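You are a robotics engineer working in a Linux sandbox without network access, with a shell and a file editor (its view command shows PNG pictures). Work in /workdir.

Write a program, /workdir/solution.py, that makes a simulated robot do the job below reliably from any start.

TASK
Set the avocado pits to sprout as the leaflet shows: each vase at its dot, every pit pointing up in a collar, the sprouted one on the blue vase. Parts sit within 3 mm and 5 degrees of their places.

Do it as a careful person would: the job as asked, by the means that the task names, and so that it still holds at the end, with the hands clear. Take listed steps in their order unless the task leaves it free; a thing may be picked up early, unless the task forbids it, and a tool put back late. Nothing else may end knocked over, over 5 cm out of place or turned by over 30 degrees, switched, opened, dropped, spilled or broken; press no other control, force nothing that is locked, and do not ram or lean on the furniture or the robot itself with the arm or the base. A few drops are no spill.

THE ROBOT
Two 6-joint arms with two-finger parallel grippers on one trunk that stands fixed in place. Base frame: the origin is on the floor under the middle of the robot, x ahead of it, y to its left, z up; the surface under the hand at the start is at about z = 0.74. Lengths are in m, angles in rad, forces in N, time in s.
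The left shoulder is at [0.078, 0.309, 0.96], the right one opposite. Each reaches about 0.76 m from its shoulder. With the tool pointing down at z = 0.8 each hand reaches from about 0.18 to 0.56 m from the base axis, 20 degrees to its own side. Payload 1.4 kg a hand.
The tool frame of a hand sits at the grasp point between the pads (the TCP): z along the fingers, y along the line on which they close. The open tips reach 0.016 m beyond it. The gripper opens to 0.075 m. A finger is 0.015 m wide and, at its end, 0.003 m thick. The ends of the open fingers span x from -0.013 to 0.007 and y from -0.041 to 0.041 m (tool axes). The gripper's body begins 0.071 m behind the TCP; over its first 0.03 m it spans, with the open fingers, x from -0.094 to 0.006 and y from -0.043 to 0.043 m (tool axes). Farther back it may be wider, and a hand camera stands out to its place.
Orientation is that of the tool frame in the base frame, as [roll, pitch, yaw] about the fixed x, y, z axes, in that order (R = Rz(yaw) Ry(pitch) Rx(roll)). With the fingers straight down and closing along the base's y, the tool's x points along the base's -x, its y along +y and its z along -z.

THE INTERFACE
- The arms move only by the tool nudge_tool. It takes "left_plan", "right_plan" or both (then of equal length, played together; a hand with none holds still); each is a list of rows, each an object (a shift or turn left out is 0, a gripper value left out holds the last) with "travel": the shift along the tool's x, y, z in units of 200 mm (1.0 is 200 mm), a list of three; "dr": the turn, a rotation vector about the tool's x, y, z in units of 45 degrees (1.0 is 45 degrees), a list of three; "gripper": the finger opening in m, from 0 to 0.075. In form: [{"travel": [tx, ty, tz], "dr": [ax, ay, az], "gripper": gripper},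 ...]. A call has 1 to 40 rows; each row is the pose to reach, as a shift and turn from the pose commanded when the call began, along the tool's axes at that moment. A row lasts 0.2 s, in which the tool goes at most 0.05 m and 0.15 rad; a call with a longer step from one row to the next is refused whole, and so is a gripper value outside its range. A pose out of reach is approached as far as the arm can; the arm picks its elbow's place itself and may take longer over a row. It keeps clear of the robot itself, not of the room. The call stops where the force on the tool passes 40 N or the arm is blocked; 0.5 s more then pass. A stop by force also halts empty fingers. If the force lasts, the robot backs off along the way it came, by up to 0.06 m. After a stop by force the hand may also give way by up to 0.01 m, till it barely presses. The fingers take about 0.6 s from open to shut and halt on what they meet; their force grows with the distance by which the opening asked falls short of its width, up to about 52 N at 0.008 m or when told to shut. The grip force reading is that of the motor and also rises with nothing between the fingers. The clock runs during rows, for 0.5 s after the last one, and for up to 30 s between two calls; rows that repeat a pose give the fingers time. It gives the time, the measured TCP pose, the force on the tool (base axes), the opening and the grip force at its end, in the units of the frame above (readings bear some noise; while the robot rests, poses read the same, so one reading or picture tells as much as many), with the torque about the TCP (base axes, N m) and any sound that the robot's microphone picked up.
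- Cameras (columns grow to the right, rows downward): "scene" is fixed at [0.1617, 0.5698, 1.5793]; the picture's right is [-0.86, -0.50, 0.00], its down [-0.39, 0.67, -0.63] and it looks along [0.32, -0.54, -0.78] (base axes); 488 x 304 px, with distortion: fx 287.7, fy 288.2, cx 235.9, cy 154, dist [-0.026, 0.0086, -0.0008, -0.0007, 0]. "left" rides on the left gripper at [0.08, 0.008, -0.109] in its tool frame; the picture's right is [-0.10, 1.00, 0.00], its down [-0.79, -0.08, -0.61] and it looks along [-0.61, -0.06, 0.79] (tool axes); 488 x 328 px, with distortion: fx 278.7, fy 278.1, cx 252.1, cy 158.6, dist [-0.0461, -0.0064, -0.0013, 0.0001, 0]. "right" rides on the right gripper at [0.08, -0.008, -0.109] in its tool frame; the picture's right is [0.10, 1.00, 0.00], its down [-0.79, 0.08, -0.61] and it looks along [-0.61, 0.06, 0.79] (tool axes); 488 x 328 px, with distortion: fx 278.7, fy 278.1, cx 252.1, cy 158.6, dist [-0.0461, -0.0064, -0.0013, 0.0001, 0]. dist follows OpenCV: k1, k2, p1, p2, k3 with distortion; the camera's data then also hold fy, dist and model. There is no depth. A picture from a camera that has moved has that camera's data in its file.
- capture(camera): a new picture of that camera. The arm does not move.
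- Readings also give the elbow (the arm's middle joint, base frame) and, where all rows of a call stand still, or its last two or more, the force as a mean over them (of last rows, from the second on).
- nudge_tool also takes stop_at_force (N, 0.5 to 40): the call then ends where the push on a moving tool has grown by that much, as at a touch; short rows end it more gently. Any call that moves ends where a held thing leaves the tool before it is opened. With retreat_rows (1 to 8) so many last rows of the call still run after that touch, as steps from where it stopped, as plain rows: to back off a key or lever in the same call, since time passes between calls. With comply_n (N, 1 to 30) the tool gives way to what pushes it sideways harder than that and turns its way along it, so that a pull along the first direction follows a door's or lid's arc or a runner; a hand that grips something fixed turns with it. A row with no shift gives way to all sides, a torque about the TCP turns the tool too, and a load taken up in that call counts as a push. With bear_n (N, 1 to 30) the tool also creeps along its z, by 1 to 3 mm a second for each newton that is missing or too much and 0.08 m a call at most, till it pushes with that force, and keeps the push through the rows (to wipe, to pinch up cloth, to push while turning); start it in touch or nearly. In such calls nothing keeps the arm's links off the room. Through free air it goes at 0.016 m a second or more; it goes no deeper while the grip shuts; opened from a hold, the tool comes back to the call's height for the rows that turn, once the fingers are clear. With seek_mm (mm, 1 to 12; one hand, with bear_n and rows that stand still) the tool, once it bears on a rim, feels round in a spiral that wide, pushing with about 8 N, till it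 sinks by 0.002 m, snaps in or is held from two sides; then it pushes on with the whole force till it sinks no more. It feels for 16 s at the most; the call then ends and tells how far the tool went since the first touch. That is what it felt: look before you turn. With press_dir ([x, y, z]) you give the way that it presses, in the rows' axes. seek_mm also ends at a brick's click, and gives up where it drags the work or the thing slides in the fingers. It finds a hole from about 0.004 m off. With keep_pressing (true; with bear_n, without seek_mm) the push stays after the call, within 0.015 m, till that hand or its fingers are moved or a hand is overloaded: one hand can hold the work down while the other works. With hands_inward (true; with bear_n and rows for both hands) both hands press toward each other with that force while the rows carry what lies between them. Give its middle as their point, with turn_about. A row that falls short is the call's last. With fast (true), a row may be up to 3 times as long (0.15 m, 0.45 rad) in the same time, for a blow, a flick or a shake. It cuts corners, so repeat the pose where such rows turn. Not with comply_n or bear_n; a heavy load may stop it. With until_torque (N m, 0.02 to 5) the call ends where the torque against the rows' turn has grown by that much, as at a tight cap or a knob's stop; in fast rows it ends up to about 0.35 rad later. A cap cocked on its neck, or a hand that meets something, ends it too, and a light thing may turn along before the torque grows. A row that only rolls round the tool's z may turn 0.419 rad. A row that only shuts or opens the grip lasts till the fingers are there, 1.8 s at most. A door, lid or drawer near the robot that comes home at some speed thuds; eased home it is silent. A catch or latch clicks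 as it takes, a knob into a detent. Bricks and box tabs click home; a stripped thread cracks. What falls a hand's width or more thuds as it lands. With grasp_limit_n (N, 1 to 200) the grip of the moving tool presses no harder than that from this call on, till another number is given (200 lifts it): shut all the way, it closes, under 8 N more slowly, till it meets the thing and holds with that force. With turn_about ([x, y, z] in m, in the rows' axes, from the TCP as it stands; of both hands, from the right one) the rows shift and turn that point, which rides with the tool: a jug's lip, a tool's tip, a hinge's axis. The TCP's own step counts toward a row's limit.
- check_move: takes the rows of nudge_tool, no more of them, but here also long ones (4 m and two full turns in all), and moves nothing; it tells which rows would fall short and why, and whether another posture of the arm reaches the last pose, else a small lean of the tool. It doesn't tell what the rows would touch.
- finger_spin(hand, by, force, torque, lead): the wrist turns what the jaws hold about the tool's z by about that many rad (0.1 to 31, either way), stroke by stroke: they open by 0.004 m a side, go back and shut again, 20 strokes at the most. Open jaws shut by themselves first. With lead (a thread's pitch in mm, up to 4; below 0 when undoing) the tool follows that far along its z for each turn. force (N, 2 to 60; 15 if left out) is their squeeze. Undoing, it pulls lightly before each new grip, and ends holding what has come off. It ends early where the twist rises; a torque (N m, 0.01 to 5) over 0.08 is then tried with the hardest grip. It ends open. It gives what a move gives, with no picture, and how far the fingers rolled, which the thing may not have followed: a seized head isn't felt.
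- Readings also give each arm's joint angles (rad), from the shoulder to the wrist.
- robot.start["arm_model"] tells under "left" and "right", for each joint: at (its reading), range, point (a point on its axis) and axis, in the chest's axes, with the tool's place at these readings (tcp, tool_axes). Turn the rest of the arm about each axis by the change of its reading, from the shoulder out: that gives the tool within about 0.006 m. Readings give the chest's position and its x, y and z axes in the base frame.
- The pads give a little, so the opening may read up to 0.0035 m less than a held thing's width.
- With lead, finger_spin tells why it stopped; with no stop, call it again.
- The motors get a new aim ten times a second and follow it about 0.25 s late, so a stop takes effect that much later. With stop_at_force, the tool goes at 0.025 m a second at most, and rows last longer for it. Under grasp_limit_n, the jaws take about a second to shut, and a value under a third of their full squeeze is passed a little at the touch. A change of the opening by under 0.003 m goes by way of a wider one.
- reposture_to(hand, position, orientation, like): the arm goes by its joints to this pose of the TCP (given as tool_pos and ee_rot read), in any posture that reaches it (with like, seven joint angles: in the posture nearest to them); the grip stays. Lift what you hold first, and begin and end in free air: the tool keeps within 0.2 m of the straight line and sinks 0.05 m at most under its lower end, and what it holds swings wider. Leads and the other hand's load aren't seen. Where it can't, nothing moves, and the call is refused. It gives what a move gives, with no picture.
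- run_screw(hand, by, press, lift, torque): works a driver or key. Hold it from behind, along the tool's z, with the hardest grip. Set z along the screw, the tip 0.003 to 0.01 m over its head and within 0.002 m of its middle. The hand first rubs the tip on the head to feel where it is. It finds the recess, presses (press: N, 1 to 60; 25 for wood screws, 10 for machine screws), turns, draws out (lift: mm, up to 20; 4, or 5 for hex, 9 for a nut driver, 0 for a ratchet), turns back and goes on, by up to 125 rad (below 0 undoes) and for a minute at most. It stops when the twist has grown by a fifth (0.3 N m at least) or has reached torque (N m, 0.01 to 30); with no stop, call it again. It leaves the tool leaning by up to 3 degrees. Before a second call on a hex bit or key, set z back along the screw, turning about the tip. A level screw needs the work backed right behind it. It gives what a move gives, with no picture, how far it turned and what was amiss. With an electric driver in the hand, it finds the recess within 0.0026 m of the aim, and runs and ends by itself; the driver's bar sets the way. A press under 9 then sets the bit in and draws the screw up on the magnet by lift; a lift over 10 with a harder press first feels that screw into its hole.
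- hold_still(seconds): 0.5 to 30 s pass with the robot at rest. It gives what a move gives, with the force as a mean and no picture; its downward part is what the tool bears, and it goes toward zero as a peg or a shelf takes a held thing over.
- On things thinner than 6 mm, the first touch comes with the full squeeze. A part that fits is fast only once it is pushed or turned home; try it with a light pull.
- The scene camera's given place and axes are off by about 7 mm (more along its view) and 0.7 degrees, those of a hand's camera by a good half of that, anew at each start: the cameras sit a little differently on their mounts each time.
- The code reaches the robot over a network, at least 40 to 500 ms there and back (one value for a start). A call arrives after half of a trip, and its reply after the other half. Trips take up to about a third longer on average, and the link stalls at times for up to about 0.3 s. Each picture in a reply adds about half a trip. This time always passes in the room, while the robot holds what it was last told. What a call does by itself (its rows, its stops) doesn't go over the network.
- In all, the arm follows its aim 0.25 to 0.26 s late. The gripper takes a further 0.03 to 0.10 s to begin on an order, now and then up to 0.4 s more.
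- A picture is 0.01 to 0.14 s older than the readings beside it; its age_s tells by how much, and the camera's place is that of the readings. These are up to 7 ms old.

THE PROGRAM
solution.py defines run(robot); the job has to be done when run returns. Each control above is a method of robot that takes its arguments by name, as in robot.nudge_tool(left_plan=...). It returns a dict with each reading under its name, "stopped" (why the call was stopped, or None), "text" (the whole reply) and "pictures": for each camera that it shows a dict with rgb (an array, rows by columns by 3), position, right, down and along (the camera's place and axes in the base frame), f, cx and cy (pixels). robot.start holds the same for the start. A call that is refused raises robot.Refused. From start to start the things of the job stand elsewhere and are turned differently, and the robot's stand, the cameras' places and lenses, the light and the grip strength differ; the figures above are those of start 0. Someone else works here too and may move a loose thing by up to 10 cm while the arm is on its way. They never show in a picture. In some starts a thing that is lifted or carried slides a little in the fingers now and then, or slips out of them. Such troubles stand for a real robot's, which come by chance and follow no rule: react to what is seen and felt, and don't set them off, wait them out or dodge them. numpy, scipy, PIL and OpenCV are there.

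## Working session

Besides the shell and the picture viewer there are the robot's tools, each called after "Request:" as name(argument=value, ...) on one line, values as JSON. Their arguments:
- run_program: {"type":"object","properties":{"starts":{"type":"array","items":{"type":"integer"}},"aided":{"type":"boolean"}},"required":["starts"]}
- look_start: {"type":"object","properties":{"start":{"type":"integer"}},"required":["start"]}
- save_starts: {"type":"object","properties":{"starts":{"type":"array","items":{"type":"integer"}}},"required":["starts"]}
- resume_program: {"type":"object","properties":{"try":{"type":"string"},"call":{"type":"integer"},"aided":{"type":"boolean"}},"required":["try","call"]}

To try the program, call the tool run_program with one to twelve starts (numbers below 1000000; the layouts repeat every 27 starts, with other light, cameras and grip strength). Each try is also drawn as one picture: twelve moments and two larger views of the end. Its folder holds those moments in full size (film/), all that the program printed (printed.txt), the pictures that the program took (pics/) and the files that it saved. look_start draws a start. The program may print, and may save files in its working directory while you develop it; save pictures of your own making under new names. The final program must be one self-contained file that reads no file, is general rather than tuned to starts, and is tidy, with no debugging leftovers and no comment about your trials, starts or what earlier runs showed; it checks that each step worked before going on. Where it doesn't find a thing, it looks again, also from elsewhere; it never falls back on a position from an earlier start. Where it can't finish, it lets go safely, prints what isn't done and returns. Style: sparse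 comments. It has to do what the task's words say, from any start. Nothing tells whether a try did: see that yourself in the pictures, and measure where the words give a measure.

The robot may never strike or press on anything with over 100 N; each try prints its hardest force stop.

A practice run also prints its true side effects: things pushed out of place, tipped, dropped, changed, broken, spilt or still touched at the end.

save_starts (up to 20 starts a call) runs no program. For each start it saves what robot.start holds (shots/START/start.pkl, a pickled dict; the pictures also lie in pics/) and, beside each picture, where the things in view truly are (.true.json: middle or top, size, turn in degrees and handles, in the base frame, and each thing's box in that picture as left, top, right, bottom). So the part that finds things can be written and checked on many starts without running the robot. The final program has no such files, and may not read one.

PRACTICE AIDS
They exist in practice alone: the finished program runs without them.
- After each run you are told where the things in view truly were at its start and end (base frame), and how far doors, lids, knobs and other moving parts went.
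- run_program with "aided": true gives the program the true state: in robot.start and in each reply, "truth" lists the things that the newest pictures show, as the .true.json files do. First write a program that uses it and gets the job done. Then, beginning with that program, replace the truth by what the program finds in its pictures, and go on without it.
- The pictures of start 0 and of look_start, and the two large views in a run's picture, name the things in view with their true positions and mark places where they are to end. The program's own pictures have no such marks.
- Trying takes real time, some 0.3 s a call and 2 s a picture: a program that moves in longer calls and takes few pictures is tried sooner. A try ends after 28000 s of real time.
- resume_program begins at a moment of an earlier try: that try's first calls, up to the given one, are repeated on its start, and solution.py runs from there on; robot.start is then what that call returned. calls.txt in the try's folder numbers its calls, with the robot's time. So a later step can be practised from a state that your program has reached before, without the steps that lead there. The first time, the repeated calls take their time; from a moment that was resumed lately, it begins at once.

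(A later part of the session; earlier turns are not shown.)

```bash
cd /workdir; sed -n 1000,1450p solution.py
```

```text
def board_places(views, count):
    grid = ground_grid((0.15, 0.95), (-0.65, 0.75), 0.005, BOARD_Z)
    yaws = np.radians(np.arange(70, 111, 2))
    return best_places(top_down(views, grid, 'slate'), grid, rectangle_stencil(BOARD_SIZE, 0.04), yaws, count)


def block_places(views, count):
    def stencil(x, y):
        hole = np.hypot(x - SOCKET_PITCH * np.clip(np.round(x / SOCKET_PITCH), -1, 1), y) < SOCKET_RADIUS
        return np.where(hole, -0.3, rectangle_stencil(BLOCK_SIZE, 0.02)(x, y))

    grid = ground_grid((0.25, 0.9), (-0.5, 0.6), 0.004, BLOCK_Z)
    field = top_down(views, grid, 'stone') + 0.6
    return best_places(field * (field != 0.6), grid, stencil, np.radians(np.arange(40, 141, 2.5)), count)


def slate_colour(views, board):
    P = apply(board.T, ground_grid((-0.29, 0.29), (-0.11, 0.11), 0.01, BOARD_SIZE[2] / 2).reshape(-1, 3))
    rgb = np.vstack([view.sample(view.rgb, view.project(P))[view.shows(P)] for view in views])
    dull = rgb[(np.log((rgb[:, 0] + 3) / (rgb[:, 2] + 3)) < 0.45) & (rgb[:, 1] < 150)]
    return np.median(dull, 0) if len(dull) else views[0].slate


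def find_leaflet(views, board, others):
    fits = []
    for across in (-0.08, -0.04, 0.0, 0.04, 0.08, 0.12):
        for back in (0.185, 0.21):
            x, y, _ = apply(board.T, [across, -back, 0])
            guess = Leaflet.at([x, y, np.arctan2(board.T[1, 0], board.T[0, 0])])
            fits.append(fit_solid(guess, views, [0.003, 0.003, 0.05, 0.008, 0.015, 0.001], others))
    return max(fits, key=lambda fit: fit.support)


def best_views(body, views, others, count):
    """The views that show a body largest and from the most different sides."""
    worth = {view: body.showing(view, others)[0] ** 2 / np.linalg.norm(view.C[:3, 3] - body.centre) for view in views}
    chosen = []
    while len(chosen) < count and worth and max(worth.values()) > 0.3:
        chosen.append(max(worth, key=worth.get))
        del worth[chosen[-1]]
        for view in worth:
            worth[view] *= ramp(angle(view.C[:3, 3] - body.centre, chosen[-1].C[:3, 3] - body.centre), -0.5, 0.5)
    return chosen


def judge(fit, views, others):
    """Adds to a body's fit its merit, which takes edges and colour together."""
    share, fill = np.array([fit.solid.showing(view, others) for view in views]).T
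    fit.fill = float(share @ fill / max(share.sum(), 0.3))
    fit.merit = fit.support * float(ramp(fit.fill, 0.0, 0.28 if fit.solid.shape.kind == 'collar' else 0.4))
    return fit


def resting(shape, axis, xy, ground):
    """The shape with its middle over xy and its lowest point on the ground."""
    R = upright(np.asarray(axis, float))
    foot = np.append(xy, 0) - R[:, 2] * shape.height / 2
    return Body(shape, pose(R, [foot[0], foot[1], ground - (shape.skin @ R[2]).min()]))


def colour_peaks(shape, views, grid, leaflet, count):
    """The places on a grid of ground points where the views agree on the shape's colour."""
    votes = []
    for height in {0.02, max(0.02, shape.height / 2)}:
        P = grid + height * UP
        seen = [view.shows(P, 4) & ~leaflet.crossed(view.C[:3, 3], P) for view in views]
        hits = [view.sample(cv2.GaussianBlur(view.colour(shape.tint), (0, 0), 3), view.project(P)) * mask
                for view, mask in zip(views, seen)]
        votes.append(cv2.GaussianBlur(np.sum(hits, 0) / (np.sum(seen, 0) + 0.7), (0, 0), 2))
    vote = np.max(votes, 0)
    peaks = np.argwhere((vote == maximum_filter(vote, 11)) & (vote > 0.12))
    return [grid[i, j] for i, j in peaks[np.argsort(-vote[tuple(peaks.T)])[:count]]]


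def attitudes(shape):
    tilts = {'vase': [(90, 12), (50, 8)], 'collar': [(28, 6), (55, 8), (180, 1), (155, 5)], 'pit': [(95, 8), (45, 5)]}
    return [rz(2 * np.pi * k / n) @ ry(np.radians(tilt)) @ UP for tilt, n in tilts[shape.kind] for k in range(n)]


def leafiness(body, views):
    """How green the place is where a sprouted pit has its leaves."""
    P = apply(body.T, np.mgrid[-12:13:2, -12:13:2, 72:87:2].reshape(3, -1).T / 1000)
    scores = []
    for view in views:
        seen = view.shows(P)
        if seen.mean() > 0.8:
            scores.append(np.percentile(view.sample(view.colour('green'), view.project(P[seen])), 95))
    return float(np.mean(scores)) if scores else 0.0


# ---- Planning ways and grasps ----

JOINT_MARGIN = np.array([0.1, 0.1, 0.32, 0.1, 0.1, 0.1])
SAFE_HEIGHT = TABLE_Z + 0.15
# The postures that each arm has failed to get to, or to take a part in.
BARRED = {hand: [] for hand in HANDS}


def lattice(xs, ys, zs):
    return np.stack(np.meshgrid(xs, ys, zs), -1).reshape(-1, 3)


def finger_points():
    P = []
    for z in (0.016, 0.01, 0.003, -0.005, -0.013, -0.022, -0.033, -0.044, -0.055):
        back, thick = np.interp(z, FINGER_Z, FINGER_BACK), np.interp(z, FINGER_Z, FINGER_THICK)
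        P.append(lattice(np.linspace(back, FINGER_FRONT, int((FINGER_FRONT - back) / 0.02) + 2), [0, thick], [z]))
    return np.vstack(P)


FINGER = finger_points()
PALM = np.vstack([lattice(np.linspace(-0.105, 0.006, 8), np.linspace(-0.05, 0.05, 7), [-0.055]),
                  lattice([-0.105, 0.006], np.linspace(-0.05, 0.05, 6), [-0.072, -0.09]),
                  lattice(np.linspace(-0.085, -0.015, 4), [-0.05, 0.05], [-0.072, -0.09])])
BULK = np.array([(-0.044, 0, -0.1, 0.033), (-0.044, 0, -0.13, 0.033), (-0.044, 0, -0.166, 0.04), (0, 0, -0.118, 0.012),
                 (0.02, 0, -0.118, 0.012), (0.04, 0, -0.118, 0.012), (0.06, 0.004, -0.118, 0.012), (0.085, 0.008, -0.118, 0.016)])


def clearance(hand, q, T, width, solids, held=None):
    """How far the arm, in each of a stack of postures with their tool poses, stays from the solids (0.06 at most)."""
    finger = FINGER + [0, width / 2, 0]
    fine = np.vstack([finger, finger * [1, -1, 1], PALM] + ([apply(held.T, held.shape.skin)] if held else []))
    points = np.vstack([fine, BULK[:, :3] * [1, SIDE[hand], 1]])
    joints = chain(hand, q)[0]
    links = joints[:, 3:4] + np.array([0, 0.25, 0.5])[:, None] * (joints[:, 2:3] - joints[:, 3:4])
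    P = np.concatenate([points @ T[:, :3, :3].transpose(0, 2, 1) + T[:, None, :3, 3], links], 1)
    radius = np.concatenate([np.zeros(len(fine)), BULK[:, 3], [0.04, 0.035, 0.035]])
    room = np.minimum(P[..., 2] - radius - TABLE_Z, 0.06)
    low, high = P.min(1) - 0.1, P.max(1) + 0.1
    for solid in solids:
        reach = np.abs(solid.T[:3, :3]) @ solid.size / 2 if isinstance(solid, Box) else solid.bound
        rows = np.flatnonzero(np.all((solid.centre + reach > low) & (solid.centre - reach < high), 1))
        i, j = np.nonzero(np.all(np.abs(P[rows] - solid.centre) < (reach + 0.06) + radius[:, None], 2))
        room[rows[i], j] = np.minimum(room[rows[i], j], solid.distance(P[rows[i], j]) - radius[j])
    return room


def reachable(hand, T, share=1.0, bend=LEAST_BEND + 0.04):
    q, room = postures(hand, T)
    ok = np.all(room > share * JOINT_MARGIN, -1) & (room[..., 2] > bend)
    for barred in BARRED[hand]:
        ok &= np.abs(q - barred).max(-1) > 0.12
    return q, ok


def bar(hand, T):
    BARRED[hand].append(postures(hand, T)[0])


def strain(q):
    """How awkward postures are: near a joint's end, stretched out, or with the wrist turned far."""
    room = np.minimum(q - Q_LOW, Q_HIGH - q) - JOINT_MARGIN
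    ends = np.sum(ramp(room, 0.3, 0.0) ** 2 + ramp(room, 0.0, -0.05), -1)
    return ends + 3 * ramp(q[..., 2] - FORE_BEND, 0.8, 0.3) ** 2 + 0.25 * q[..., 4] ** 2 + 0.15 * q[..., 5] ** 2


def way_is_free(hand, way, width, solids, held, room):
    """Whether the arm keeps this room along the way; at either end and straight over it, the room that it has there."""
    def has_room(q):
        T = fk(hand, q)
        have, need = clearance(hand, q, T, width, solids, held), np.full((len(q), 1), room)
        for end in (0, -1):
            close = np.linalg.norm(T[:, :2, :] - T[end, :2, :], axis=1) @ [0.1, 0, 0.1, 1] < 0.02
            need = np.where(close[:, None], np.minimum(need, have[end] - 0.002), need)
        return np.all(have > need)

    q = np.vstack([np.linspace(a, b, int(way_length(hand, [a, b]) / 0.012) + 2) for a, b in zip(way[:-1], way[1:])])
    return has_room(np.vstack([q[::4], q[-1]])) and has_room(q)


def way_length(hand, way):
    steps = np.diff(fk(hand, np.array(way))[:, :3, 3], axis=0)
    return np.linalg.norm(steps, axis=1).sum() + 0.05 * np.abs(np.diff(way, axis=0)).sum()


def raised(hand, T, heights):
    """The posture at T, and those that can be had at some heights over it; the tool tilts where the wrist's range ends."""
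    q = postures(hand, shifted(T, np.append(0, heights)[:, None] * UP))[0]
    q[1:, 3] = np.minimum(q[1:, 3], Q_HIGH[3] - 0.6 * JOINT_MARGIN[3])
    return [q[0], *q[1:][reachable(hand, fk(hand, q[1:]), 0.5, 0.45)[1]]]


def route(hand, start, goal, width, solids, held=None):
    """Tool poses on a free way to the goal, or None. A load is carried low; an empty hand keeps above the parts."""
    def cost(way):
        P = fk(hand, way[1:-1])[:, :3, 3]
        skimming = np.maximum(SAFE_HEIGHT - P[:, 2], 0).sum() * ramp(np.linalg.norm(P[-1] - P[0]), 0.03, 0.1)
        return way_length(hand, way) + (0 if held else 3 * skimming)

    def direct():
        return [np.array([ups[0], up, down, downs[0]]) for up in ups for down in downs]

    def detours():
        high = pose(tool_axes(RNG.uniform(-0.8, 0.8, 150), RNG.uniform(0, 1, 150)),
                    RNG.uniform([0.28, -0.3, 0.92], [0.55, 0.4, 1.12], (150, 3)))
        q, ok = reachable(hand, high)
        return [np.array([ups[0], RNG.choice(ups), via, RNG.choice(downs), downs[0]]) for via in q[ok]]

    ups, downs = [raised(hand, T, [0.03, 0.06, 0.09, 0.12, 0.16, 0.22]) for T in (start, goal)]
    for room, ways in [(0.028, direct), (0.018, direct), (0.02, detours), (0.01, direct), (0.01, detours), (0.004, direct)]:
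        for way in sorted(ways(), key=cost):
            if way_is_free(hand, way, width, solids, held, room):
                return [fk(hand, b) for a, b in zip(way[:-1], way[1:]) if np.abs(b - a).max() > 1e-6]
    return None


def vantage(hand, target, wish, width, solids, screens=()):
    """A free tool pose from which the hand's camera sees a point, near the wished azimuth, elevation, distance, roll."""
    spread = np.linspace(0, 1.5, 500)[:, None] * RNG.standard_normal((500, 4))
    azimuth, elevation, distance, roll = (np.asarray(wish) + spread * [0.5, 0.3, 0.05, 0.5]).T
    sight = rz(azimuth) @ ry(elevation) @ [1.0, 0, 0]
    R = rot(sight * roll[:, None]) @ tool_axes(azimuth, np.pi / 2 - elevation - 0.42)
    eye = target - sight * distance[:, None]
    T = pose(R, eye - R @ nominal_mount(hand)[:3, 3])
    q, ok = reachable(hand, T)
    ok &= (distance > 0.15) & (elevation > 0.1)
    ok[ok] = clearance(hand, q[ok], T[ok], width, solids).min(1) > 0.025
    around = target + 0.02 * np.vstack([np.eye(3), -np.eye(3)[:2]])
    for k in np.argsort(np.sum(spread ** 2, 1) + 0.3 * strain(q)):
        if ok[k] and in_sight(around, eye[k], screens).all():
            return T[k]
    return None


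class Grip:
    """How a kind of part is held. ways are (height over its foot, x and z of the pads' point), the best first.

    The fingers open wider than the part by `before` to take it, and by `after` to let it go.
    """

    def __init__(self, ways, before, after, force):
        self.ways, self.before, self.after, self.force = ways, before, after, force


def grip_for(shape):
    if shape.kind == 'vase':
        high = min(shape.height - 0.032, shape.height / 2 + 0.009)
        return Grip([(high, 0.002, 0.008), (0.018, 0.002, 0.008), (0.009, 0.004, 0.011)], 0.015, 0.011, 35)
    if shape.kind == 'collar':
        return Grip([(0.021, 0.003, 0.009), (0.0045, 0.004, 0.011)], 0.0175, 0.0115, 20)
    return Grip([(0.0205, 0.005, 0.013)], 0.0145, 0.0085, 15)


LEANS = np.radians(np.arange(-150, 151, 5.0))
HEADINGS = np.radians(np.arange(0, 360, 10.0))
LIFT = 0.045


def grasp_costs(hand, T, width, solids, margin=1.0):
    """What speaks against each of a stack of tool poses at a part; infinite where it is out of reach or too tight."""
    q, ok = reachable(hand, T, margin)
    ok &= (T[:, 2, 2] < -0.15 * margin) & (np.abs(T[:, 2, 1]) < 0.8)
    ok &= reachable(hand, shifted(T, margin * LIFT * UP), 0.9 * margin)[1]
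    k, costs = np.flatnonzero(ok), np.full(len(T), np.inf)
    if len(k):
        room = clearance(hand, q[k], T[k], width, solids)
        tips, rest = room[:, :2 * len(FINGER)].min(1), room[:, 2 * len(FINGER):].min(1)
        squeeze = 2 * ramp(tips, 0.006, 0.002) + 3 * ramp(rest, 0.022, 0.006) ** 2 + 8 * ramp(rest, 0.006, 0.001)
        costs[k] = np.where((tips > 0.0015) & (rest > 0.001), strain(q[k]) + squeeze + 3 * T[k, 2, 1] ** 2, np.inf)
    return costs


def holds(body, solids, placing=False, fine=False):
    """The best way for each hand to hold a body at each height and lean, as {(hand, height, width, lean): (cost, pose)}."""
    grip, found = grip_for(body.shape), {}
    heading, lean = np.meshgrid(HEADINGS, LEANS)
    if fine:
        heading, lean = np.concatenate([(heading + a, lean + b) for a in (0, 0.087) for b in (-0.03, 0, 0.03)], axis=2)
    # At a steep lean the camera is too low to see into a vase's mouth or a collar.
    blind = 1.5 * (lean - 0.7) ** 2 + 12 * ramp(lean, 0.8, 1.25) * (body.shape.kind != 'vase')
    for rank, (height, x, z) in enumerate(grip.ways):
        T = body.T @ pose(tool_axes(heading, lean), height * UP) @ pose(np.eye(3), [-x, 0, -z])
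        width = body.shape.width(height)
        for hand in HANDS:
            costs = grasp_costs(hand, T.reshape(-1, 4, 4), width + (grip.after if placing else grip.before), [body, *solids])
            costs = costs.reshape(lean.shape) + placing * blind + rank * (1 + 3 * (body.tilt < 0.5))
            found.update({(hand, height, width, i): (costs[i, j], T[i, j]) for i, j in enumerate(costs.argmin(1))
                          if costs[i, j] < np.inf})
    return found


def set_down(hand, held, opening, goal, solids):
    """The cost and the pose of the best way to put a held body at a goal."""
    T = goal.T @ pose(rz(np.radians(np.arange(0, 360, 3.0))), np.zeros(3)) @ inv(held.T)
    costs = grasp_costs(hand, T, opening, solids, 0.6)
    return costs.min(), T[costs.argmin()]


def aligned(held, goal, like):
    """The tool pose nearest to another that puts a held body at a goal."""
    M = goal.T[:3, :3].T @ like[:3, :3] @ held.T[:3, :3]
    return goal.T @ pose(rz(np.arctan2(M[1, 0] - M[0, 1], M[0, 0] + M[1, 1])), np.zeros(3)) @ inv(held.T)


def stand_off(hand, T, width, solids, whole=None):
    """A pose to look from, if possible with a body whole in the picture, and a free straight way from there to T."""
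    tightest = min(clearance(hand, postures(hand, T[None])[0], T[None], width, solids).min(), 0.005) - 0.001
    shifts = [whole.centre - apply(T, [-0.028, 0, 0.07])] if whole else []
    shifts += [up * UP - back * T[:3, 2] for back, up in [(0.06, 0.015), (0.045, 0.03), (0.03, 0.045), (0.015, 0.06), (0, 0.075)]]
    for shift in shifts:
        way = between(T, shifted(T, shift), 12)
        q, ok = reachable(hand, way, 0.5)
        if ok.all() and clearance(hand, q, way, width, solids).min() > tightest:
            return way[-1]
    return shifted(T, LIFT * UP)


class Carry:
    """One pick and place: the part's height and width where it is held, the tool's pose there, and where it lands."""

    def __init__(self, hand, height, width, pick, landing, cost):
        self.hand, self.height, self.width, self.pick, self.landing, self.cost = hand, height, width, pick, landing, cost


def cheapest(carries):
    return min([carry for carry in carries if carry and carry.cost < np.inf], key=lambda carry: carry.cost, default=None)


def best_carry(here, there, landing):
    keys = [key for key in here if key in there]
    if not keys:
        return None
    key = min(keys, key=lambda key: here[key][0] + there[key][0])
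    return Carry(*key[:3], here[key][1], landing, here[key][0] + there[key][0])


def pinch(body, solids):
    """The best way to take a lying pit with the fingers closing along any line, as a carry without a landing."""
    if body.shape.kind != 'pit' or body.tilt < 0.7:
        return None
    R = tool_axes(*np.meshgrid(HEADINGS, np.radians(np.arange(0, 71, 10.0)), 2 * HEADINGS[:18])).reshape(-1, 3, 3)
    widths = np.hypot(body.shape.height * (R[..., 1] @ body.axis), 2 * body.shape.radius * np.sin(angle(R[..., 1], body.axis)))
    T, options = pose(R, body.centre) @ pose(np.eye(3), [-0.004, 0, -0.012]), []
    for hand in HANDS:
        for opening in (0.05, 0.056):
            costs = 3 + grasp_costs(hand, T, opening, [body, *solids])
            options += [Carry(hand, body.shape.height / 2, widths[costs.argmin()], T[costs.argmin()], None, costs.min())]
    return cheapest(options)


def pinched(carry, body, landing, solids):
    """A pinch with its landing."""
    opening = carry.width + grip_for(body.shape).after
    cost = carry.cost + set_down(carry.hand, body.moved(inv(carry.pick)), opening, landing, solids)[0]
    return Carry(carry.hand, carry.height, carry.width, carry.pick, landing, cost)


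def plan_carry(body, goal, solids, stopovers):
    """The first carry of the cheapest chain that takes a body to its goal, by way of stopovers if need be."""
    here, there = holds(body, solids, fine=body.tilt > 0.3), holds(goal, solids, placing=True)
    direct = best_carry(here, there, goal)
    if (direct and direct.cost < 5) or not there:
        return direct
    loose = pinch(body, solids)
    stops = [(stop, holds(stop, solids)) for stop in (stopovers() if here or loose else [])]
    onward = [getattr(best_carry(options, there, goal), 'cost', np.inf) for _, options in stops]
    once = [(options, cost) for (_, options), cost in zip(stops, onward) if cost < np.inf]
    chains = [direct]
    for (stop, options), rest in zip(stops, onward):
        first = cheapest([best_carry(here, options, stop), loose and stop.tilt > 0.7 and pinched(loose, body, stop, solids)])
        if first:
            twice = [cost + 4 + getattr(best_carry(options, last, None), 'cost', np.inf) for last, cost in once]
            first.cost += 4 + min([rest, *twice])
            chains.append(first)
    return cheapest(chains)


def plan_removal(body, solids, stopovers):
    here, loose = holds(body, solids, fine=body.tilt > 0.3), pinch(body, solids)
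    return cheapest([best_carry(here, holds(stop, solids), stop) for stop in stopovers if here] +
                    [pinched(loose, body, stop, solids) for stop in stopovers if loose and stop.tilt > 0.7])


# ---- The scene ----

VASES = ('orange', 'green', 'blue')
# How high a part's foot sits over the foot of what carries it.
ON_STAND, COLLAR_SINK, PIT_IN_COLLAR = 0.0065, 0.0100, 0.011
# A pit that leans in a collar turns about this height over its foot.
PIT_PIVOT = 0.017
# The merits at which a fit counts as a likely, and as a sure, find.
LIKELY = {'vase': 0.35, 'collar': 0.42, 'pit': 0.55}
SURE = {'vase': 0.6, 'collar': 0.66, 'pit': 0.72}
# The tilts at which parts are laid down. A collar that is let go on its rim tips over toward its foot.
LYING_TILT = {'pit': 108, 'sprout': 100, 'collar': 81}
TRUNK = [Box(pose(np.eye(3), centre), size) for centre, size in [
    ([0, 0, 0.43], [0.37, 0.565, 0.885]), ([-0.1, 0, 0.6], [0.22, 0.8, 1.2]),
    ([0.06, 0.3, 0.5], [0.15, 0.15, 1.02]), ([0.06, -0.3, 0.5], [0.15, 0.15, 1.02])]]


class Part:
    """body is None while the part's place is unknown. sound tells if it sits well at its seat; None until checked.

    gauged tells that its attitude is known better than a single view shows it. doubts, refusals and misses count how
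    often it was not seen at its place, failed a check, and did not go into its seat.
    """

    def __init__(self, name):
        self.name, self.shape = name, SHAPES[name]
        self.body, self.last_place, self.merit, self.sound = None, None, 0.0, None
        self.gauged, self.doubts, self.refusals, self.misses = False, 0, 0, 0

    def lose(self):
        self.last_place = self.body.centre if self.body else self.last_place
        self.body, self.sound, self.gauged = None, None, False


class Scene:
    """What is known of the table: the fixtures, and each part's body where it was last seen."""

    def __init__(self, board):
        self.board, self.block, self.leaflet, self.stands = board, None, None, []
        self.parts = [Part(name) for name in (*VASES, 'collar', 'collar', 'collar', 'pit', 'pit', 'sprout')]
        self.order = 0

    def things(self, *without):
        bodies = [part.body for part in self.parts if part not in without]
        return [thing for thing in (self.board, self.block, self.leaflet, *self.stands, *bodies)
                if thing and thing not in without]

    def zone(self, low, high):
        """A box by its bounds from the board's middle: to the left, toward the robot, and over the table."""
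        low, high = np.array(low), np.array(high)
        return Box(self.board.T @ pose(np.eye(3), (low + high) / 2 - BOARD_SIZE[2] / 2 * UP), high - low)

    def obstacles(self, *without):
        """The things, and the surroundings that are not surveyed and so are given a wide berth."""
        beyond = [self.zone((0.56, -0.6, 0), (1.2, 0.3, 0.08)), self.zone((0.7, -0.6, 0), (1.2, 0.3, 0.3)),
                  self.zone((-0.9, -0.6, 0), (-0.57, 0.4, 0.8)), *TRUNK]
        if self.leaflet is None:
            beyond += [self.zone((-0.6, -0.6, 0), (0.6, -0.17, 0.28)), self.zone((-0.6, -0.2, 0), (0.6, 0.27, 0.13))]
        return self.things(*without) + beyond

    def surroundings(self, *without):
        """The obstacles at a grasp. The fingertips may come closer to a seated collar than to anything else."""
        snug = [part.body for part in self.parts if part.sound and part.name == 'collar']
        return [solid.moved(pose(np.eye(3), -0.003 * UP)) if solid in snug else solid for solid in self.obstacles(*without)]

    def unknown(self):
        """The space that a lost part may be in."""
        return self.zone((-0.6, -0.3, 0), (0.6, 0.3, 0.12))

    def ground(self, P):
        """The points of the table, board or block straight under some points."""
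        P = np.array(P, float)
        P[..., 2] = TABLE_Z
        for slab, top in ((self.board, BOARD_Z), (self.block, BLOCK_Z)):
            P[..., 2] = np.where(np.all(np.abs(slab.local(P)[..., :2]) < slab.size[:2] / 2, -1), top, P[..., 2])
        return P
```

```bash
cd /workdir; sed -n 1450,1900p solution.py
```

```text
        return P

    def levelled(self, body):
        """The body stood upright, or a vase laid flat, on what seems to carry it; None if it does not rest so."""
        shape, levels = body.shape, self.ground(body.centre + 0.012 * circle(6)[0])[:, 2]
        if shape.kind == 'vase' and abs(body.axis[2]) < 0.06:
            axis = unit(body.axis * [1, 1, 0])
        elif body.tilt < (0.17 if shape.kind == 'vase' else 0.1):
            axis, levels = UP, [BOARD_Z + ON_STAND] if shape.kind == 'pit' else [*levels, BLOCK_Z - SOCKET_DEPTH]
        else:
            return None
        rest = min((resting(shape, axis, body.centre[:2], z) for z in levels), key=lambda b: abs(b.centre - body.centre)[2])
        return rest if abs(rest.centre - body.centre)[2] < 0.006 else None

    def upheld(self, body, others):
        """Whether a body touches things all round its middle, as it must to stay where it is."""
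        P = apply(body.T, body.shape.skin)
        gaps = np.min([P[:, 2] - TABLE_Z, *[thing.distance(P) for thing in others]], 0)
        touches = P[gaps < (0.011 if body.shape.kind == 'pit' else 0.005)] - body.centre
        return len(touches) > 0 and (touches @ circle(12)[0].T).max(0).min() > -0.008

    def refit(self, body, views, sd, others):
        fit = judge(fit_solid(body, views, sd, others), views, others)
        fit.upheld = self.upheld(fit.solid, others)
        fit.merit *= 1.0 if fit.upheld else 0.5
        return fit

    def follow(self, part, views, shift, level):
        """A part's fit near its last pose, at rest if `level` and it fits so. trust is its support, less if it is sunk or afloat."""
        others, body = self.things(part), part.body
        fits = [self.refit(body, views, [0.08] * 3 + [shift] * 3, others)]
        near = fits[0].solid if fits[0].support > 0.45 else body
        rest = level and (body if part.gauged else self.levelled(near))
        if rest:
            lean = 0.02 if body.shape.kind == 'pit' and not part.gauged else 0.004
            fits.append(self.refit(rest, views, [lean, lean, 0.05, shift, shift, 0.001], others))
        for fit in fits:
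            fit.trust = fit.support - 0.1 * (not fit.upheld) - 0.15 * self.sunk(fit.solid)
        return fits[-1] if fits[-1].trust > fits[0].trust - 0.12 else fits[0]

    def identify(self, shape, place, views, others):
        """The best fit of a shape near a point on the ground, in any attitude."""
        def polish(fit):
            nearest = best_views(fit.solid, views, others, 4)
            return self.refit(fit.solid, nearest, [0.08] * 3 + [0.002] * 3, others) if nearest else fit

        levels = set(self.ground(place + 0.015 * circle(6)[0])[:, 2] + ON_STAND * (shape.kind == 'pit'))
        guesses = [resting(shape, UP, place[:2], z) for z in levels]
        chosen = best_views(guesses[0], views, others, 3)
        if not chosen:
            return None
        fits = [polish(self.refit(guess, chosen, [0.04] * 3 + [0.007, 0.007, 0.004], others)) for guess in guesses]
        if max(fit.merit for fit in fits) < SURE[shape.kind]:
            tipped = [self.refit(resting(shape, axis, place[:2], place[2]), chosen, [0.18] * 3 + [0.008, 0.008, 0.004], others)
                      for axis in attitudes(shape)]
            fits += map(polish, sorted(tipped, key=lambda fit: -fit.support * (fit.fill > 0.1))[:4])
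        return max(fits, key=lambda fit: fit.merit)

    def search_grid(self):
        return self.ground(apply(self.board.T, ground_grid((-0.57, 0.53), (-0.34, 0.36), 0.005, 0)))

    def least_seen(self, views, tried):
        """The point most worth a look for the lost parts."""
        P = self.search_grid()[::6, ::6].reshape(-1, 3) + 0.015 * UP
        P = P[np.min([solid.distance(P) for solid in self.things() + TRUNK], 0) > 0.01]
        P = P[~self.leaflet.crossed(np.array([0.2, self.leaflet.centre[1], 1.2]), P)]
        places = [part.last_place for part in self.lost() if part.last_place is not None]
        worth = 0.05 + sum(np.exp(-np.sum((P - place)[:, :2] ** 2, 1) / 0.12 ** 2) for place in places) * np.ones(len(P))
        for view in views:
            eye = view.C[:3, 3]
            worth[view.shows(P, 20) & (np.linalg.norm(P - eye, axis=1) < 0.55) & in_sight(P, eye, self.things())] *= 0.3
        for place in tried:
            worth[np.linalg.norm(P - place, axis=1) < 0.07] *= 0.3
        return P[np.argmax(np.exp(-np.sum((P[:, None] - P) ** 2, 2) / 0.06 ** 2) @ worth)]

    def stopovers(self, part, clear_of=None, axes=None):
        """Poses at free, flat spots where a part may be put down to be taken anew."""
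        shape = part.shape
        P = self.ground(apply(self.board.T, ground_grid((-0.45, 0.46), (-0.08, 0.23), 0.02, 0)).reshape(-1, 3))
        ring = self.ground(P[:, None] + (shape.height / 2 + 0.015) * circle(12)[0])
        flat = np.all(ring[..., 2] == P[:, None, 2], 1) & (P[:, 2] < BLOCK_Z)
        room = np.min([thing.distance(P + 0.025 * UP) for thing in self.things(part, self.board)], 0)
        reach = np.min([np.linalg.norm((P - arm_base(hand))[:, :2], axis=1) for hand in HANDS], 0)
        worth = np.minimum(room, 0.13) - 0.5 * np.abs(reach - 0.38) - 0.1 * np.linalg.norm(P - part.body.centre, axis=1)
        free, spots = flat & (room > shape.height / 2 + 0.025), []
        if clear_of is not None:
            free &= np.linalg.norm(P - clear_of, axis=1) > 0.12
        while len(spots) < 3 and free.any():
            spots.append(P[np.argmax(np.where(free, worth, -np.inf))])
            free &= np.linalg.norm(P - spots[-1], axis=1) > 0.09
        lying = [rz(a) @ ry(np.radians(LYING_TILT.get(part.name, 90))) @ UP for a in HEADINGS[::3]]
        axes = axes or {'vase': [UP, *lying], 'collar': lying if part.body.tilt > 1.9 else [UP],
                        'pit': lying if part.body.tilt > 0.7 else []}[shape.kind]
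        stands = [Body(shape, shifted(stand.T, ON_STAND * UP)) for stand in self.stands if shape.kind == 'pit']
        bodies = [body for body in stands if not self.clashes(body, part)]
        bodies += [resting(shape, axis, spot[:2], spot[2]) for spot in spots for axis in axes]
        return [body for body in bodies
                if np.linalg.norm(body.centre - part.body.centre) > 0.04 or angle(body.axis, part.body.axis) > 0.35]

    def sunk(self, body):
        P = apply(body.T, body.shape.skin)
        return min(P[:, 2].min() - TABLE_Z, self.board.distance(P).min(), self.block.distance(P).min()) < -0.006

    def clashes(self, body, *without):
        P = apply(body.T, body.shape.skin)
        gaps = [thing.distance(P) for thing in self.things(*without)]
        return self.sunk(body) or any(gap.min() < -0.006 or np.median(gap) < 0.002 for gap in gaps)

    def lost(self):
        return [part for part in self.parts if part.body is None]

    def find_parts(self, views, ghosts=()):
        """Looks in some views for every lost part, passing over the places of known look-alikes."""
        grid = self.search_grid()
        for name in (*VASES, 'collar', 'pit'):
            lost = [part for part in self.lost() if part.shape.tint == name]
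            if not lost:
                continue
            at_seats = [Body(SHAPES[name], seat) for seat in self.free_seats(name)]
            chosen = [(body, best_views(body, views, self.things(), 3)) for body in at_seats]
            found = [self.refit(body, seen, [0.05] * 3 + [0.003] * 3, self.things()) for body, seen in chosen if seen]
            found = [fit for fit in found if fit.merit > 0.8 * SURE[SHAPES[name].kind]]
            for place in colour_peaks(SHAPES[name], views, grid, self.leaflet, 8):
                others = self.things() + [fit.solid for fit in found if fit.merit > SURE[SHAPES[name].kind]]
                if min(thing.distance(place + 0.022 * UP) for thing in others) < 0.008:
                    continue
                fit = self.identify(SHAPES[name], place, views, others)
                if fit and fit.merit > LIKELY[fit.solid.shape.kind] and not self.clashes(fit.solid):
                    place = fit.solid.centre
                    if not self.leaflet.hides(place) and all(np.linalg.norm(place - ghost) > 0.03 for ghost in ghosts):
                        found.append(fit)
                if sum(fit.merit > SURE[fit.solid.shape.kind] for fit in found) >= len(lost):
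                    break
            for fit in sorted(found, key=lambda fit: -fit.merit):
                leafy = name == 'pit' and leafiness(fit.solid, views) > 0.25
                part = next((part for part in lost if part.body is None and (part.name == 'sprout') == leafy), None)
                if part and not self.clashes(fit.solid):
                    part.body, part.merit = Body(part.shape, (self.levelled(fit.solid) or fit.solid).T), fit.merit

    def note_stands(self):
        for part in self.parts:
            body = part.body
            if body and body.shape.kind == 'pit' and body.tilt < 0.3 and abs(body.foot[2] - BOARD_Z - ON_STAND) < 0.005:
                spot = np.append(body.foot[:2], BOARD_Z)
                if all(np.linalg.norm(stand.foot - spot) > 0.03 for stand in self.stands):
                    self.stands.append(Body(STAND, pose(np.eye(3), spot)))

    def dots(self, views):
        """For each dot's place in sight on the block's near face, how much it has that dot's colour."""
        scores, span = [], np.arange(-4, 5, 2) / 1000
        for k, name in zip((1, 0, -1), VASES):
            P = apply(self.block.T, lattice(k * SOCKET_PITCH + span, [BLOCK_SIZE[1] / 2 + 0.001], span))
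            seen = [view.sample(view.colour(name), view.project(P)).mean() for view in views
                    if unit(view.C[:3, 3] - P[12]) @ self.block.T[:3, 1] > 0.3 and view.shows(P).all() and
                    in_sight(P, view.C[:3, 3], self.things(self.block), 0.003).all()]
            scores += [np.median(seen)] if seen else []
        return scores

    def carrier(self, name, level):
        return self.seated(name, level - 1).body if level else self.block

    def seat(self, name, level, under=None):
        """Where the vase of that name (level 0), its collar (1) or its pit (2) belongs, given what is under it."""
        under = under or self.carrier(name, level)
        if level == 0:
            return pose(np.eye(3), under.socket(self.order * (1 - VASES.index(name))))
        return pose(np.eye(3), under.foot + under.axis * (under.shape.height - COLLAR_SINK if level == 1 else PIT_IN_COLLAR))

    def candidates(self, name, level):
        wanted = (name, 'collar', 'sprout' if name == 'blue' else 'pit')[level]
        return [part for part in self.parts if part.name == wanted]

    def seated(self, name, level):
        """The part that is at that seat, be it askew."""
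        if level and not self.seated(name, level - 1):
            return None
        seat = self.seat(name, level)[:3, 3]
        return next((part for part in self.candidates(name, level) if part.body and
                     np.linalg.norm(part.body.centre - seat - part.shape.height / 2 * UP) < 0.025), None)

    def centre_collar(self, name):
        """Puts a collar right under the pit, if any, that was last seen resting in it; the pit is easier to measure."""
        pit, collar = self.seated(name, 2), self.seated(name, 1)
        if pit and pit.body.tilt < 0.5:
            foot = pit.body.foot + PIT_PIVOT * pit.body.axis - (PIT_PIVOT + PIT_IN_COLLAR) * UP
            if np.linalg.norm(foot - collar.body.foot) < 0.008:
                collar.body = Body(collar.shape, pose(np.eye(3), foot))

    def stack(self, name):
        return list(filter(None, (self.seated(name, level) for level in range(3))))

    def stack_of(self, part):
        return next((stack for stack in map(self.stack, VASES) if part in stack), [part])

    def free_seats(self, tint):
        """The empty seats that a part of this tint could be sitting in."""
        steps = [(name, len(self.stack(name))) for name in VASES if self.order]
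        return [self.seat(name, level) for name, level in steps if (name, 'collar', 'pit', None)[level] == tint]

    def removal(self, part):
        carry = plan_removal(part.body, self.surroundings(part), self.stopovers(part, clear_of=part.body.centre))
        return carry and (part, carry)

    def next_carry(self, name, level):
        """The part to take next and its carry: toward that seat, or else out of the way of what belongs there."""
        there, goal = self.seated(name, level), Body(self.candidates(name, level)[0].shape, self.seat(name, level))
        parts = [there] if there else [part for part in self.candidates(name, level) if part.body and not part.sound]

        def toward_seat(*without):
            plans = [(part, plan_carry(part.body, goal, self.surroundings(part, *without), partial(self.stopovers, part)))
                     for part in parts if not self.clashes(goal, part, *without)]
            return min([plan for plan in plans if plan[1]], key=lambda plan: plan[1].cost, default=None)

        def nearness(other):
            return min(np.linalg.norm(other.body.centre - body.centre) for body in [goal, *[part.body for part in parts]])

        if there and there is not self.stack(name)[-1]:
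            return self.removal(self.stack(name)[-1])
        plan = toward_seat()
        if plan or not parts:
            return plan
        near = sorted([part for part in self.parts if part.body and not part.sound and part not in parts], key=nearness)[:3]
        for group in [[other] for other in near] + [near]:
            for other in group if toward_seat(*group) else []:
                plan = self.removal(other)
                if plan:
                    return plan
        return None

    def is_done(self, name, level):
        return bool(getattr(self.seated(name, level), 'sound', None))


# ---- Looking ----

NEARLY_SHUT = 0.004
CARRY_PACE = 0.35
# Where to look from the board's middle (left, toward the robot), then azimuth, elevation, distance and roll.
SURVEY = {
    'left': [(0.1, 0.14, -0.5, 1.2, 0.33, -0.6), (0.3, -0.05, -0.4, 0.6, 0.4, -0.3), (0.36, 0.03, 0.3, 0.95, 0.38, 0),
             (0.05, -0.03, 0, 0.45, 0.38, 0), (0, 0, -0.1, 0.85, 0.42, 0.6)],
    'right': [(-0.05, 0.14, 0.5, 1.2, 0.33, 0.6), (0.22, 0.05, 0.3, 0.65, 0.45, 0.3), (-0.05, -0.03, 0, 0.45, 0.38, 0),
              (-0.22, 0.03, -0.2, 0.8, 0.34, 0), (0, 0, 0.1, 0.85, 0.42, -0.6)],
}


class Trouble(Exception):
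    pass


class Watch:
    """Moves the arms about and keeps the scene up to date with their cameras."""

    def __init__(self, robot):
        self.robot, self.scene, self.busy, self.vain_searches = robot, None, None, 0
        self.arms = {hand: Arm(robot, hand) for hand in HANDS}

    def park(self, hand):
        """Where a hand waits: to its own side, the right one short of the wall."""
        if hand == 'left':
            return pose(tool_axes(0.3, 0), [0.24, 0.45, 1.02])
        return pose(tool_axes(0, 0), [0.25, max(self.scene.board.centre[1] - 0.47, -0.42) if self.scene else -0.3, 1.02])

    def obstacles(self, hand):
        other = 'right' if hand == 'left' else 'left'
        return self.scene.obstacles() + [Box(shifted(self.park(other), 0.16 * UP), [0.26, 0.18, 0.38]),
                                         Box(pose(np.eye(3), arm_base(other) + [0.02, 0, 0.14]), [0.16, 0.16, 0.4])]

    def use(self, hand):
        """Gives an arm, with the other one out of its way."""
        if self.busy not in (None, hand):
            self.go(self.arms[self.busy], self.park(self.busy))
        self.busy = hand
        return self.arms[hand]

    def go(self, arm, T, opening=None, held=None, wary=False):
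        """Takes a free way to T; a wary one also keeps above wherever a lost part might be."""
        width, solids = max(arm.width, opening or 0), self.obstacles(arm.hand)
        if wary:
            self.rise(arm)
        way = route(arm.hand, arm.tool, T, width, solids + [self.scene.unknown()] * wary, held)
        if way is None or not arm.travel(way, opening, CARRY_PACE if held else 1.0):
            if way is None or not held or arm.width > 0.75 * width:
                bar(arm.hand, T)
            raise Trouble('the %s arm found no free way' % arm.hand)

    def rise(self, arm):
        """Takes a low hand up, as far as it can go toward a height over all the parts."""
        start, *ups = raised(arm.hand, arm.tool, np.arange(TABLE_Z + 0.17 - arm.tool[2, 3], 0.01, -0.02))
        for up in ups:
            if way_is_free(arm.hand, [start, up], arm.width, self.obstacles(arm.hand), None, 0.004):
                return arm.travel([fk(arm.hand, up)])
        return False

    def look_at(self, hand, target, azimuth, *wish, without=()):
        """A view of a point from about an azimuth to the arm's own direction; None where the hand cannot get one."""
        x, y, _ = target - arm_base(hand)
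        wary = bool(self.scene.lost())
        solids = self.obstacles(hand) + [self.scene.unknown()] * wary
        T = vantage(hand, target, (np.arctan2(y, x) + azimuth, *wish), NEARLY_SHUT, solids, self.scene.things(*without))
        if T is None:
            return None
        arm = self.use(hand)
        self.go(arm, T, NEARLY_SHUT, wary=wary)
        return arm.look()

    def looks(self, target, azimuths, elevation, distance, without=()):
        """A view of a point from each azimuth, by whichever hand is better placed."""
        views = []
        for azimuth in azimuths:
            hands = sorted(HANDS, key=lambda hand: np.linalg.norm(target - arm_base(hand)) - 0.1 * (hand == self.busy))
            tries = (self.look_at(hand, target, azimuth, elevation, distance, 0, without=without) for hand in hands)
            views.append(next(filter(None, tries), None))
        return list(filter(None, views))

    def sweep(self):
        """Views of the whole work area, by both hands."""
        hands, scene = sorted(HANDS, key=lambda hand: hand != self.busy), self.scene
        views = [self.look_at(hand, apply(scene.board.T, [left, near, 0.04]), *wish, without=[scene.block, *scene.parts])
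                 for hand in hands for left, near, *wish in SURVEY[hand]]
        return list(filter(None, views))

    def survey(self):
        """Finds the board, calibrates the arms on it and on the block, and finds everything else."""
        opened, views = [], []
        for hand, arm in self.arms.items():
            arm.travel([self.park(hand)], OPEN)
        for hand in ('right', 'left'):
            arm = self.arms[hand]
            arm.travel([pose(tool_axes(-0.25 * SIDE[hand], 0.35), [0.3, 0.03 + 0.17 * SIDE[hand], 1.08])])
            opened.append(arm.look())
            arm.grip(NEARLY_SHUT)
            views.append(arm.look())
            if hand == 'right':
                arm.travel([self.park(hand)])
        self.busy = 'left'
        self.scene = scene = Scene(self.calibrate(views, opened).board)
        self.arms['right'].travel([self.park('right')])
        views += self.sweep()
        calibration = self.calibrate(views, opened)
        calibration.add_block(block_places(views, 1)[0])
        supports = calibration.learn(views)
        if np.median(supports) < 0.6:
            raise Trouble('the block was not found')
        self.adopt(calibration, views)
        self.calibration, scene.board, scene.block = calibration, calibration.board, calibration.block
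        scene.leaflet = find_leaflet(views[::2], scene.board, scene.things()).solid
        self.search(views, thorough=True)
        scene.note_stands()
        scene.order = self.read_dots(views)

    def read_dots(self, views):
        """+1 if the block's dots face the robot, -1 if that face is blank and so the dots are on the far one."""
        face = apply(self.scene.block.T, [0, BLOCK_SIZE[1] / 2 + 0.025, 0.01])
        for azimuth in (0.0, 0.5, -0.5, 1.0):
            dots = self.scene.dots(views)
            if len(dots) > 1 and not 0.05 < np.median(dots) < 0.2:
                return 1 if np.median(dots) > 0.12 else -1
            views = views + self.looks(face, [azimuth], 0.6, 0.26)
        raise Trouble('the dots could not be read')

    def calibrate(self, views, opened):
        for hand, arm in self.arms.items():
            arm.mount = find_mount(hand, [view for view in opened + views if view.hand == hand][:5])[0]
        for view in views:
            self.arms[view.hand].prepare(view)
        calibration = Calibration({hand: arm.mount for hand, arm in self.arms.items()}, board_places(views[:2], 1)[0])
        calibration.learn(views)
        self.adopt(calibration, views)
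        return calibration

    def adopt(self, calibration, views):
        for hand, arm in self.arms.items():
            own = [view for view in views if view.hand == hand]
            arm.errors, arm.slate = calibration.errors(hand), slate_colour(own, calibration.board)
            for view in own:
                view.balance(arm.slate)

    def search(self, views, thorough=False, ghosts=()):
        """Looks for the lost parts: near where they last were, then wherever the views show least.

        Each find gets a closer look, unless it is a sure one from thorough views. ghosts are places passed over for now.
        """
        scene, ghosts, tried = self.scene, list(ghosts), []
        for attempt in range(12 if self.vain_searches < 3 else 2):
            lost, ghosts = scene.lost(), [] if attempt % 4 == 3 else ghosts
            if views:
                scene.find_parts(views, ghosts)
            for part in lost:
                if part.body and not (thorough and part.merit > SURE[part.shape.kind]):
                    place = part.body.centre
                    ghosts += [] if self.confirm(part, views) else [place]
            if not scene.lost():
                return
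            tried.append(scene.least_seen(views, tried))
            views += self.looks(tried[-1], [RNG.uniform(-0.6, 0.6)], 0.95, 0.36)
        self.vain_searches += 1

    def confirm(self, part, views):
        """Takes a close look at a part, adding to the views; False if it proves to be something else."""
        body, scene, others = part.body, self.scene, self.scene.things(part)
        views += self.looks(body.centre, (-0.5, 0.5), 0.9, 0.26, [part])
        chosen = best_views(body, views, others, 3)
        fits = [scene.refit(body, chosen, [0.1] * 3 + [0.006] * 3, others)] if chosen else []
        if not fits or fits[0].merit < SURE[part.shape.kind]:
            fits.append(scene.identify(part.shape, scene.ground(body.centre), views, others))
        fit = max(filter(None, fits), key=lambda fit: fit.merit, default=None)
        if fit is None or fit.support < (0.42 if part.shape.kind == 'vase' else 0.5) or fit.merit < 0.3 or scene.clashes(fit.solid, part):
            part.body = None
            return False
        part.body = scene.levelled(fit.solid) or fit.solid
        return True

    def track(self, part, views, shift=0.004, level=True, expected=False):
        """Measures a part anew near where it is thought to be; False if it is not there."""
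        fit, kind = self.scene.follow(part, views, shift, level), part.shape.kind
        if fit.trust < 0.55 and not expected:
            wide = self.scene.follow(part, views, 0.018, level)
            fit = wide if wide.trust > max(fit.trust + 0.08, 0.55) and wide.fill > 0.2 else fit
        # The more often a part has seemed to be gone, the more likely it is just hard to see.
        strict = not expected and (fit.fill < 0.2 or kind == 'vase')
        if fit.trust < max(0.48 - 0.05 * part.doubts if strict else 0, 0.32):
            part.doubts += 1
            return False
        part.body = fit.solid
        return True

    def review(self, views):
        """Checks that the block and the parts are still where they were thought to be."""
        scene = self.scene
        others = scene.things(scene.block, scene.board)
        if fit_solid(scene.block, views, [0.001] * 6, others).support < 0.45:
            guesses = [scene.block, Block.at(block_places(views, 1)[0])]
            fits = [fit_solid(guess, views, [1e-4, 1e-4, 0.03, 0.005, 0.005, 1e-4], others) for guess in guesses]
            scene.block = max(fits, key=lambda fit: fit.support).solid
        stacks = [scene.stack(name) for name in VASES]
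        for stack in stacks + [[part] for part in scene.parts if part.body and part not in sum(stacks, [])]:
            for part in stack[::-1]:
                if self.still_there(part, views):
                    part.sound = part.sound if part is stack[-1] else None
                    break
                part.lose()
        self.search(views)

    def still_there(self, part, views):
        """Whether a part is where it was. One that seems to have stirred in its seat is marked for a new check."""
        known = part.body
        chosen = best_views(known, views, self.scene.things(part), 3)
        if chosen and not self.track(part, chosen, level=not part.sound or part.shape.kind == 'vase'):
            return self.gauge(part, [])
        if part.sound:
```

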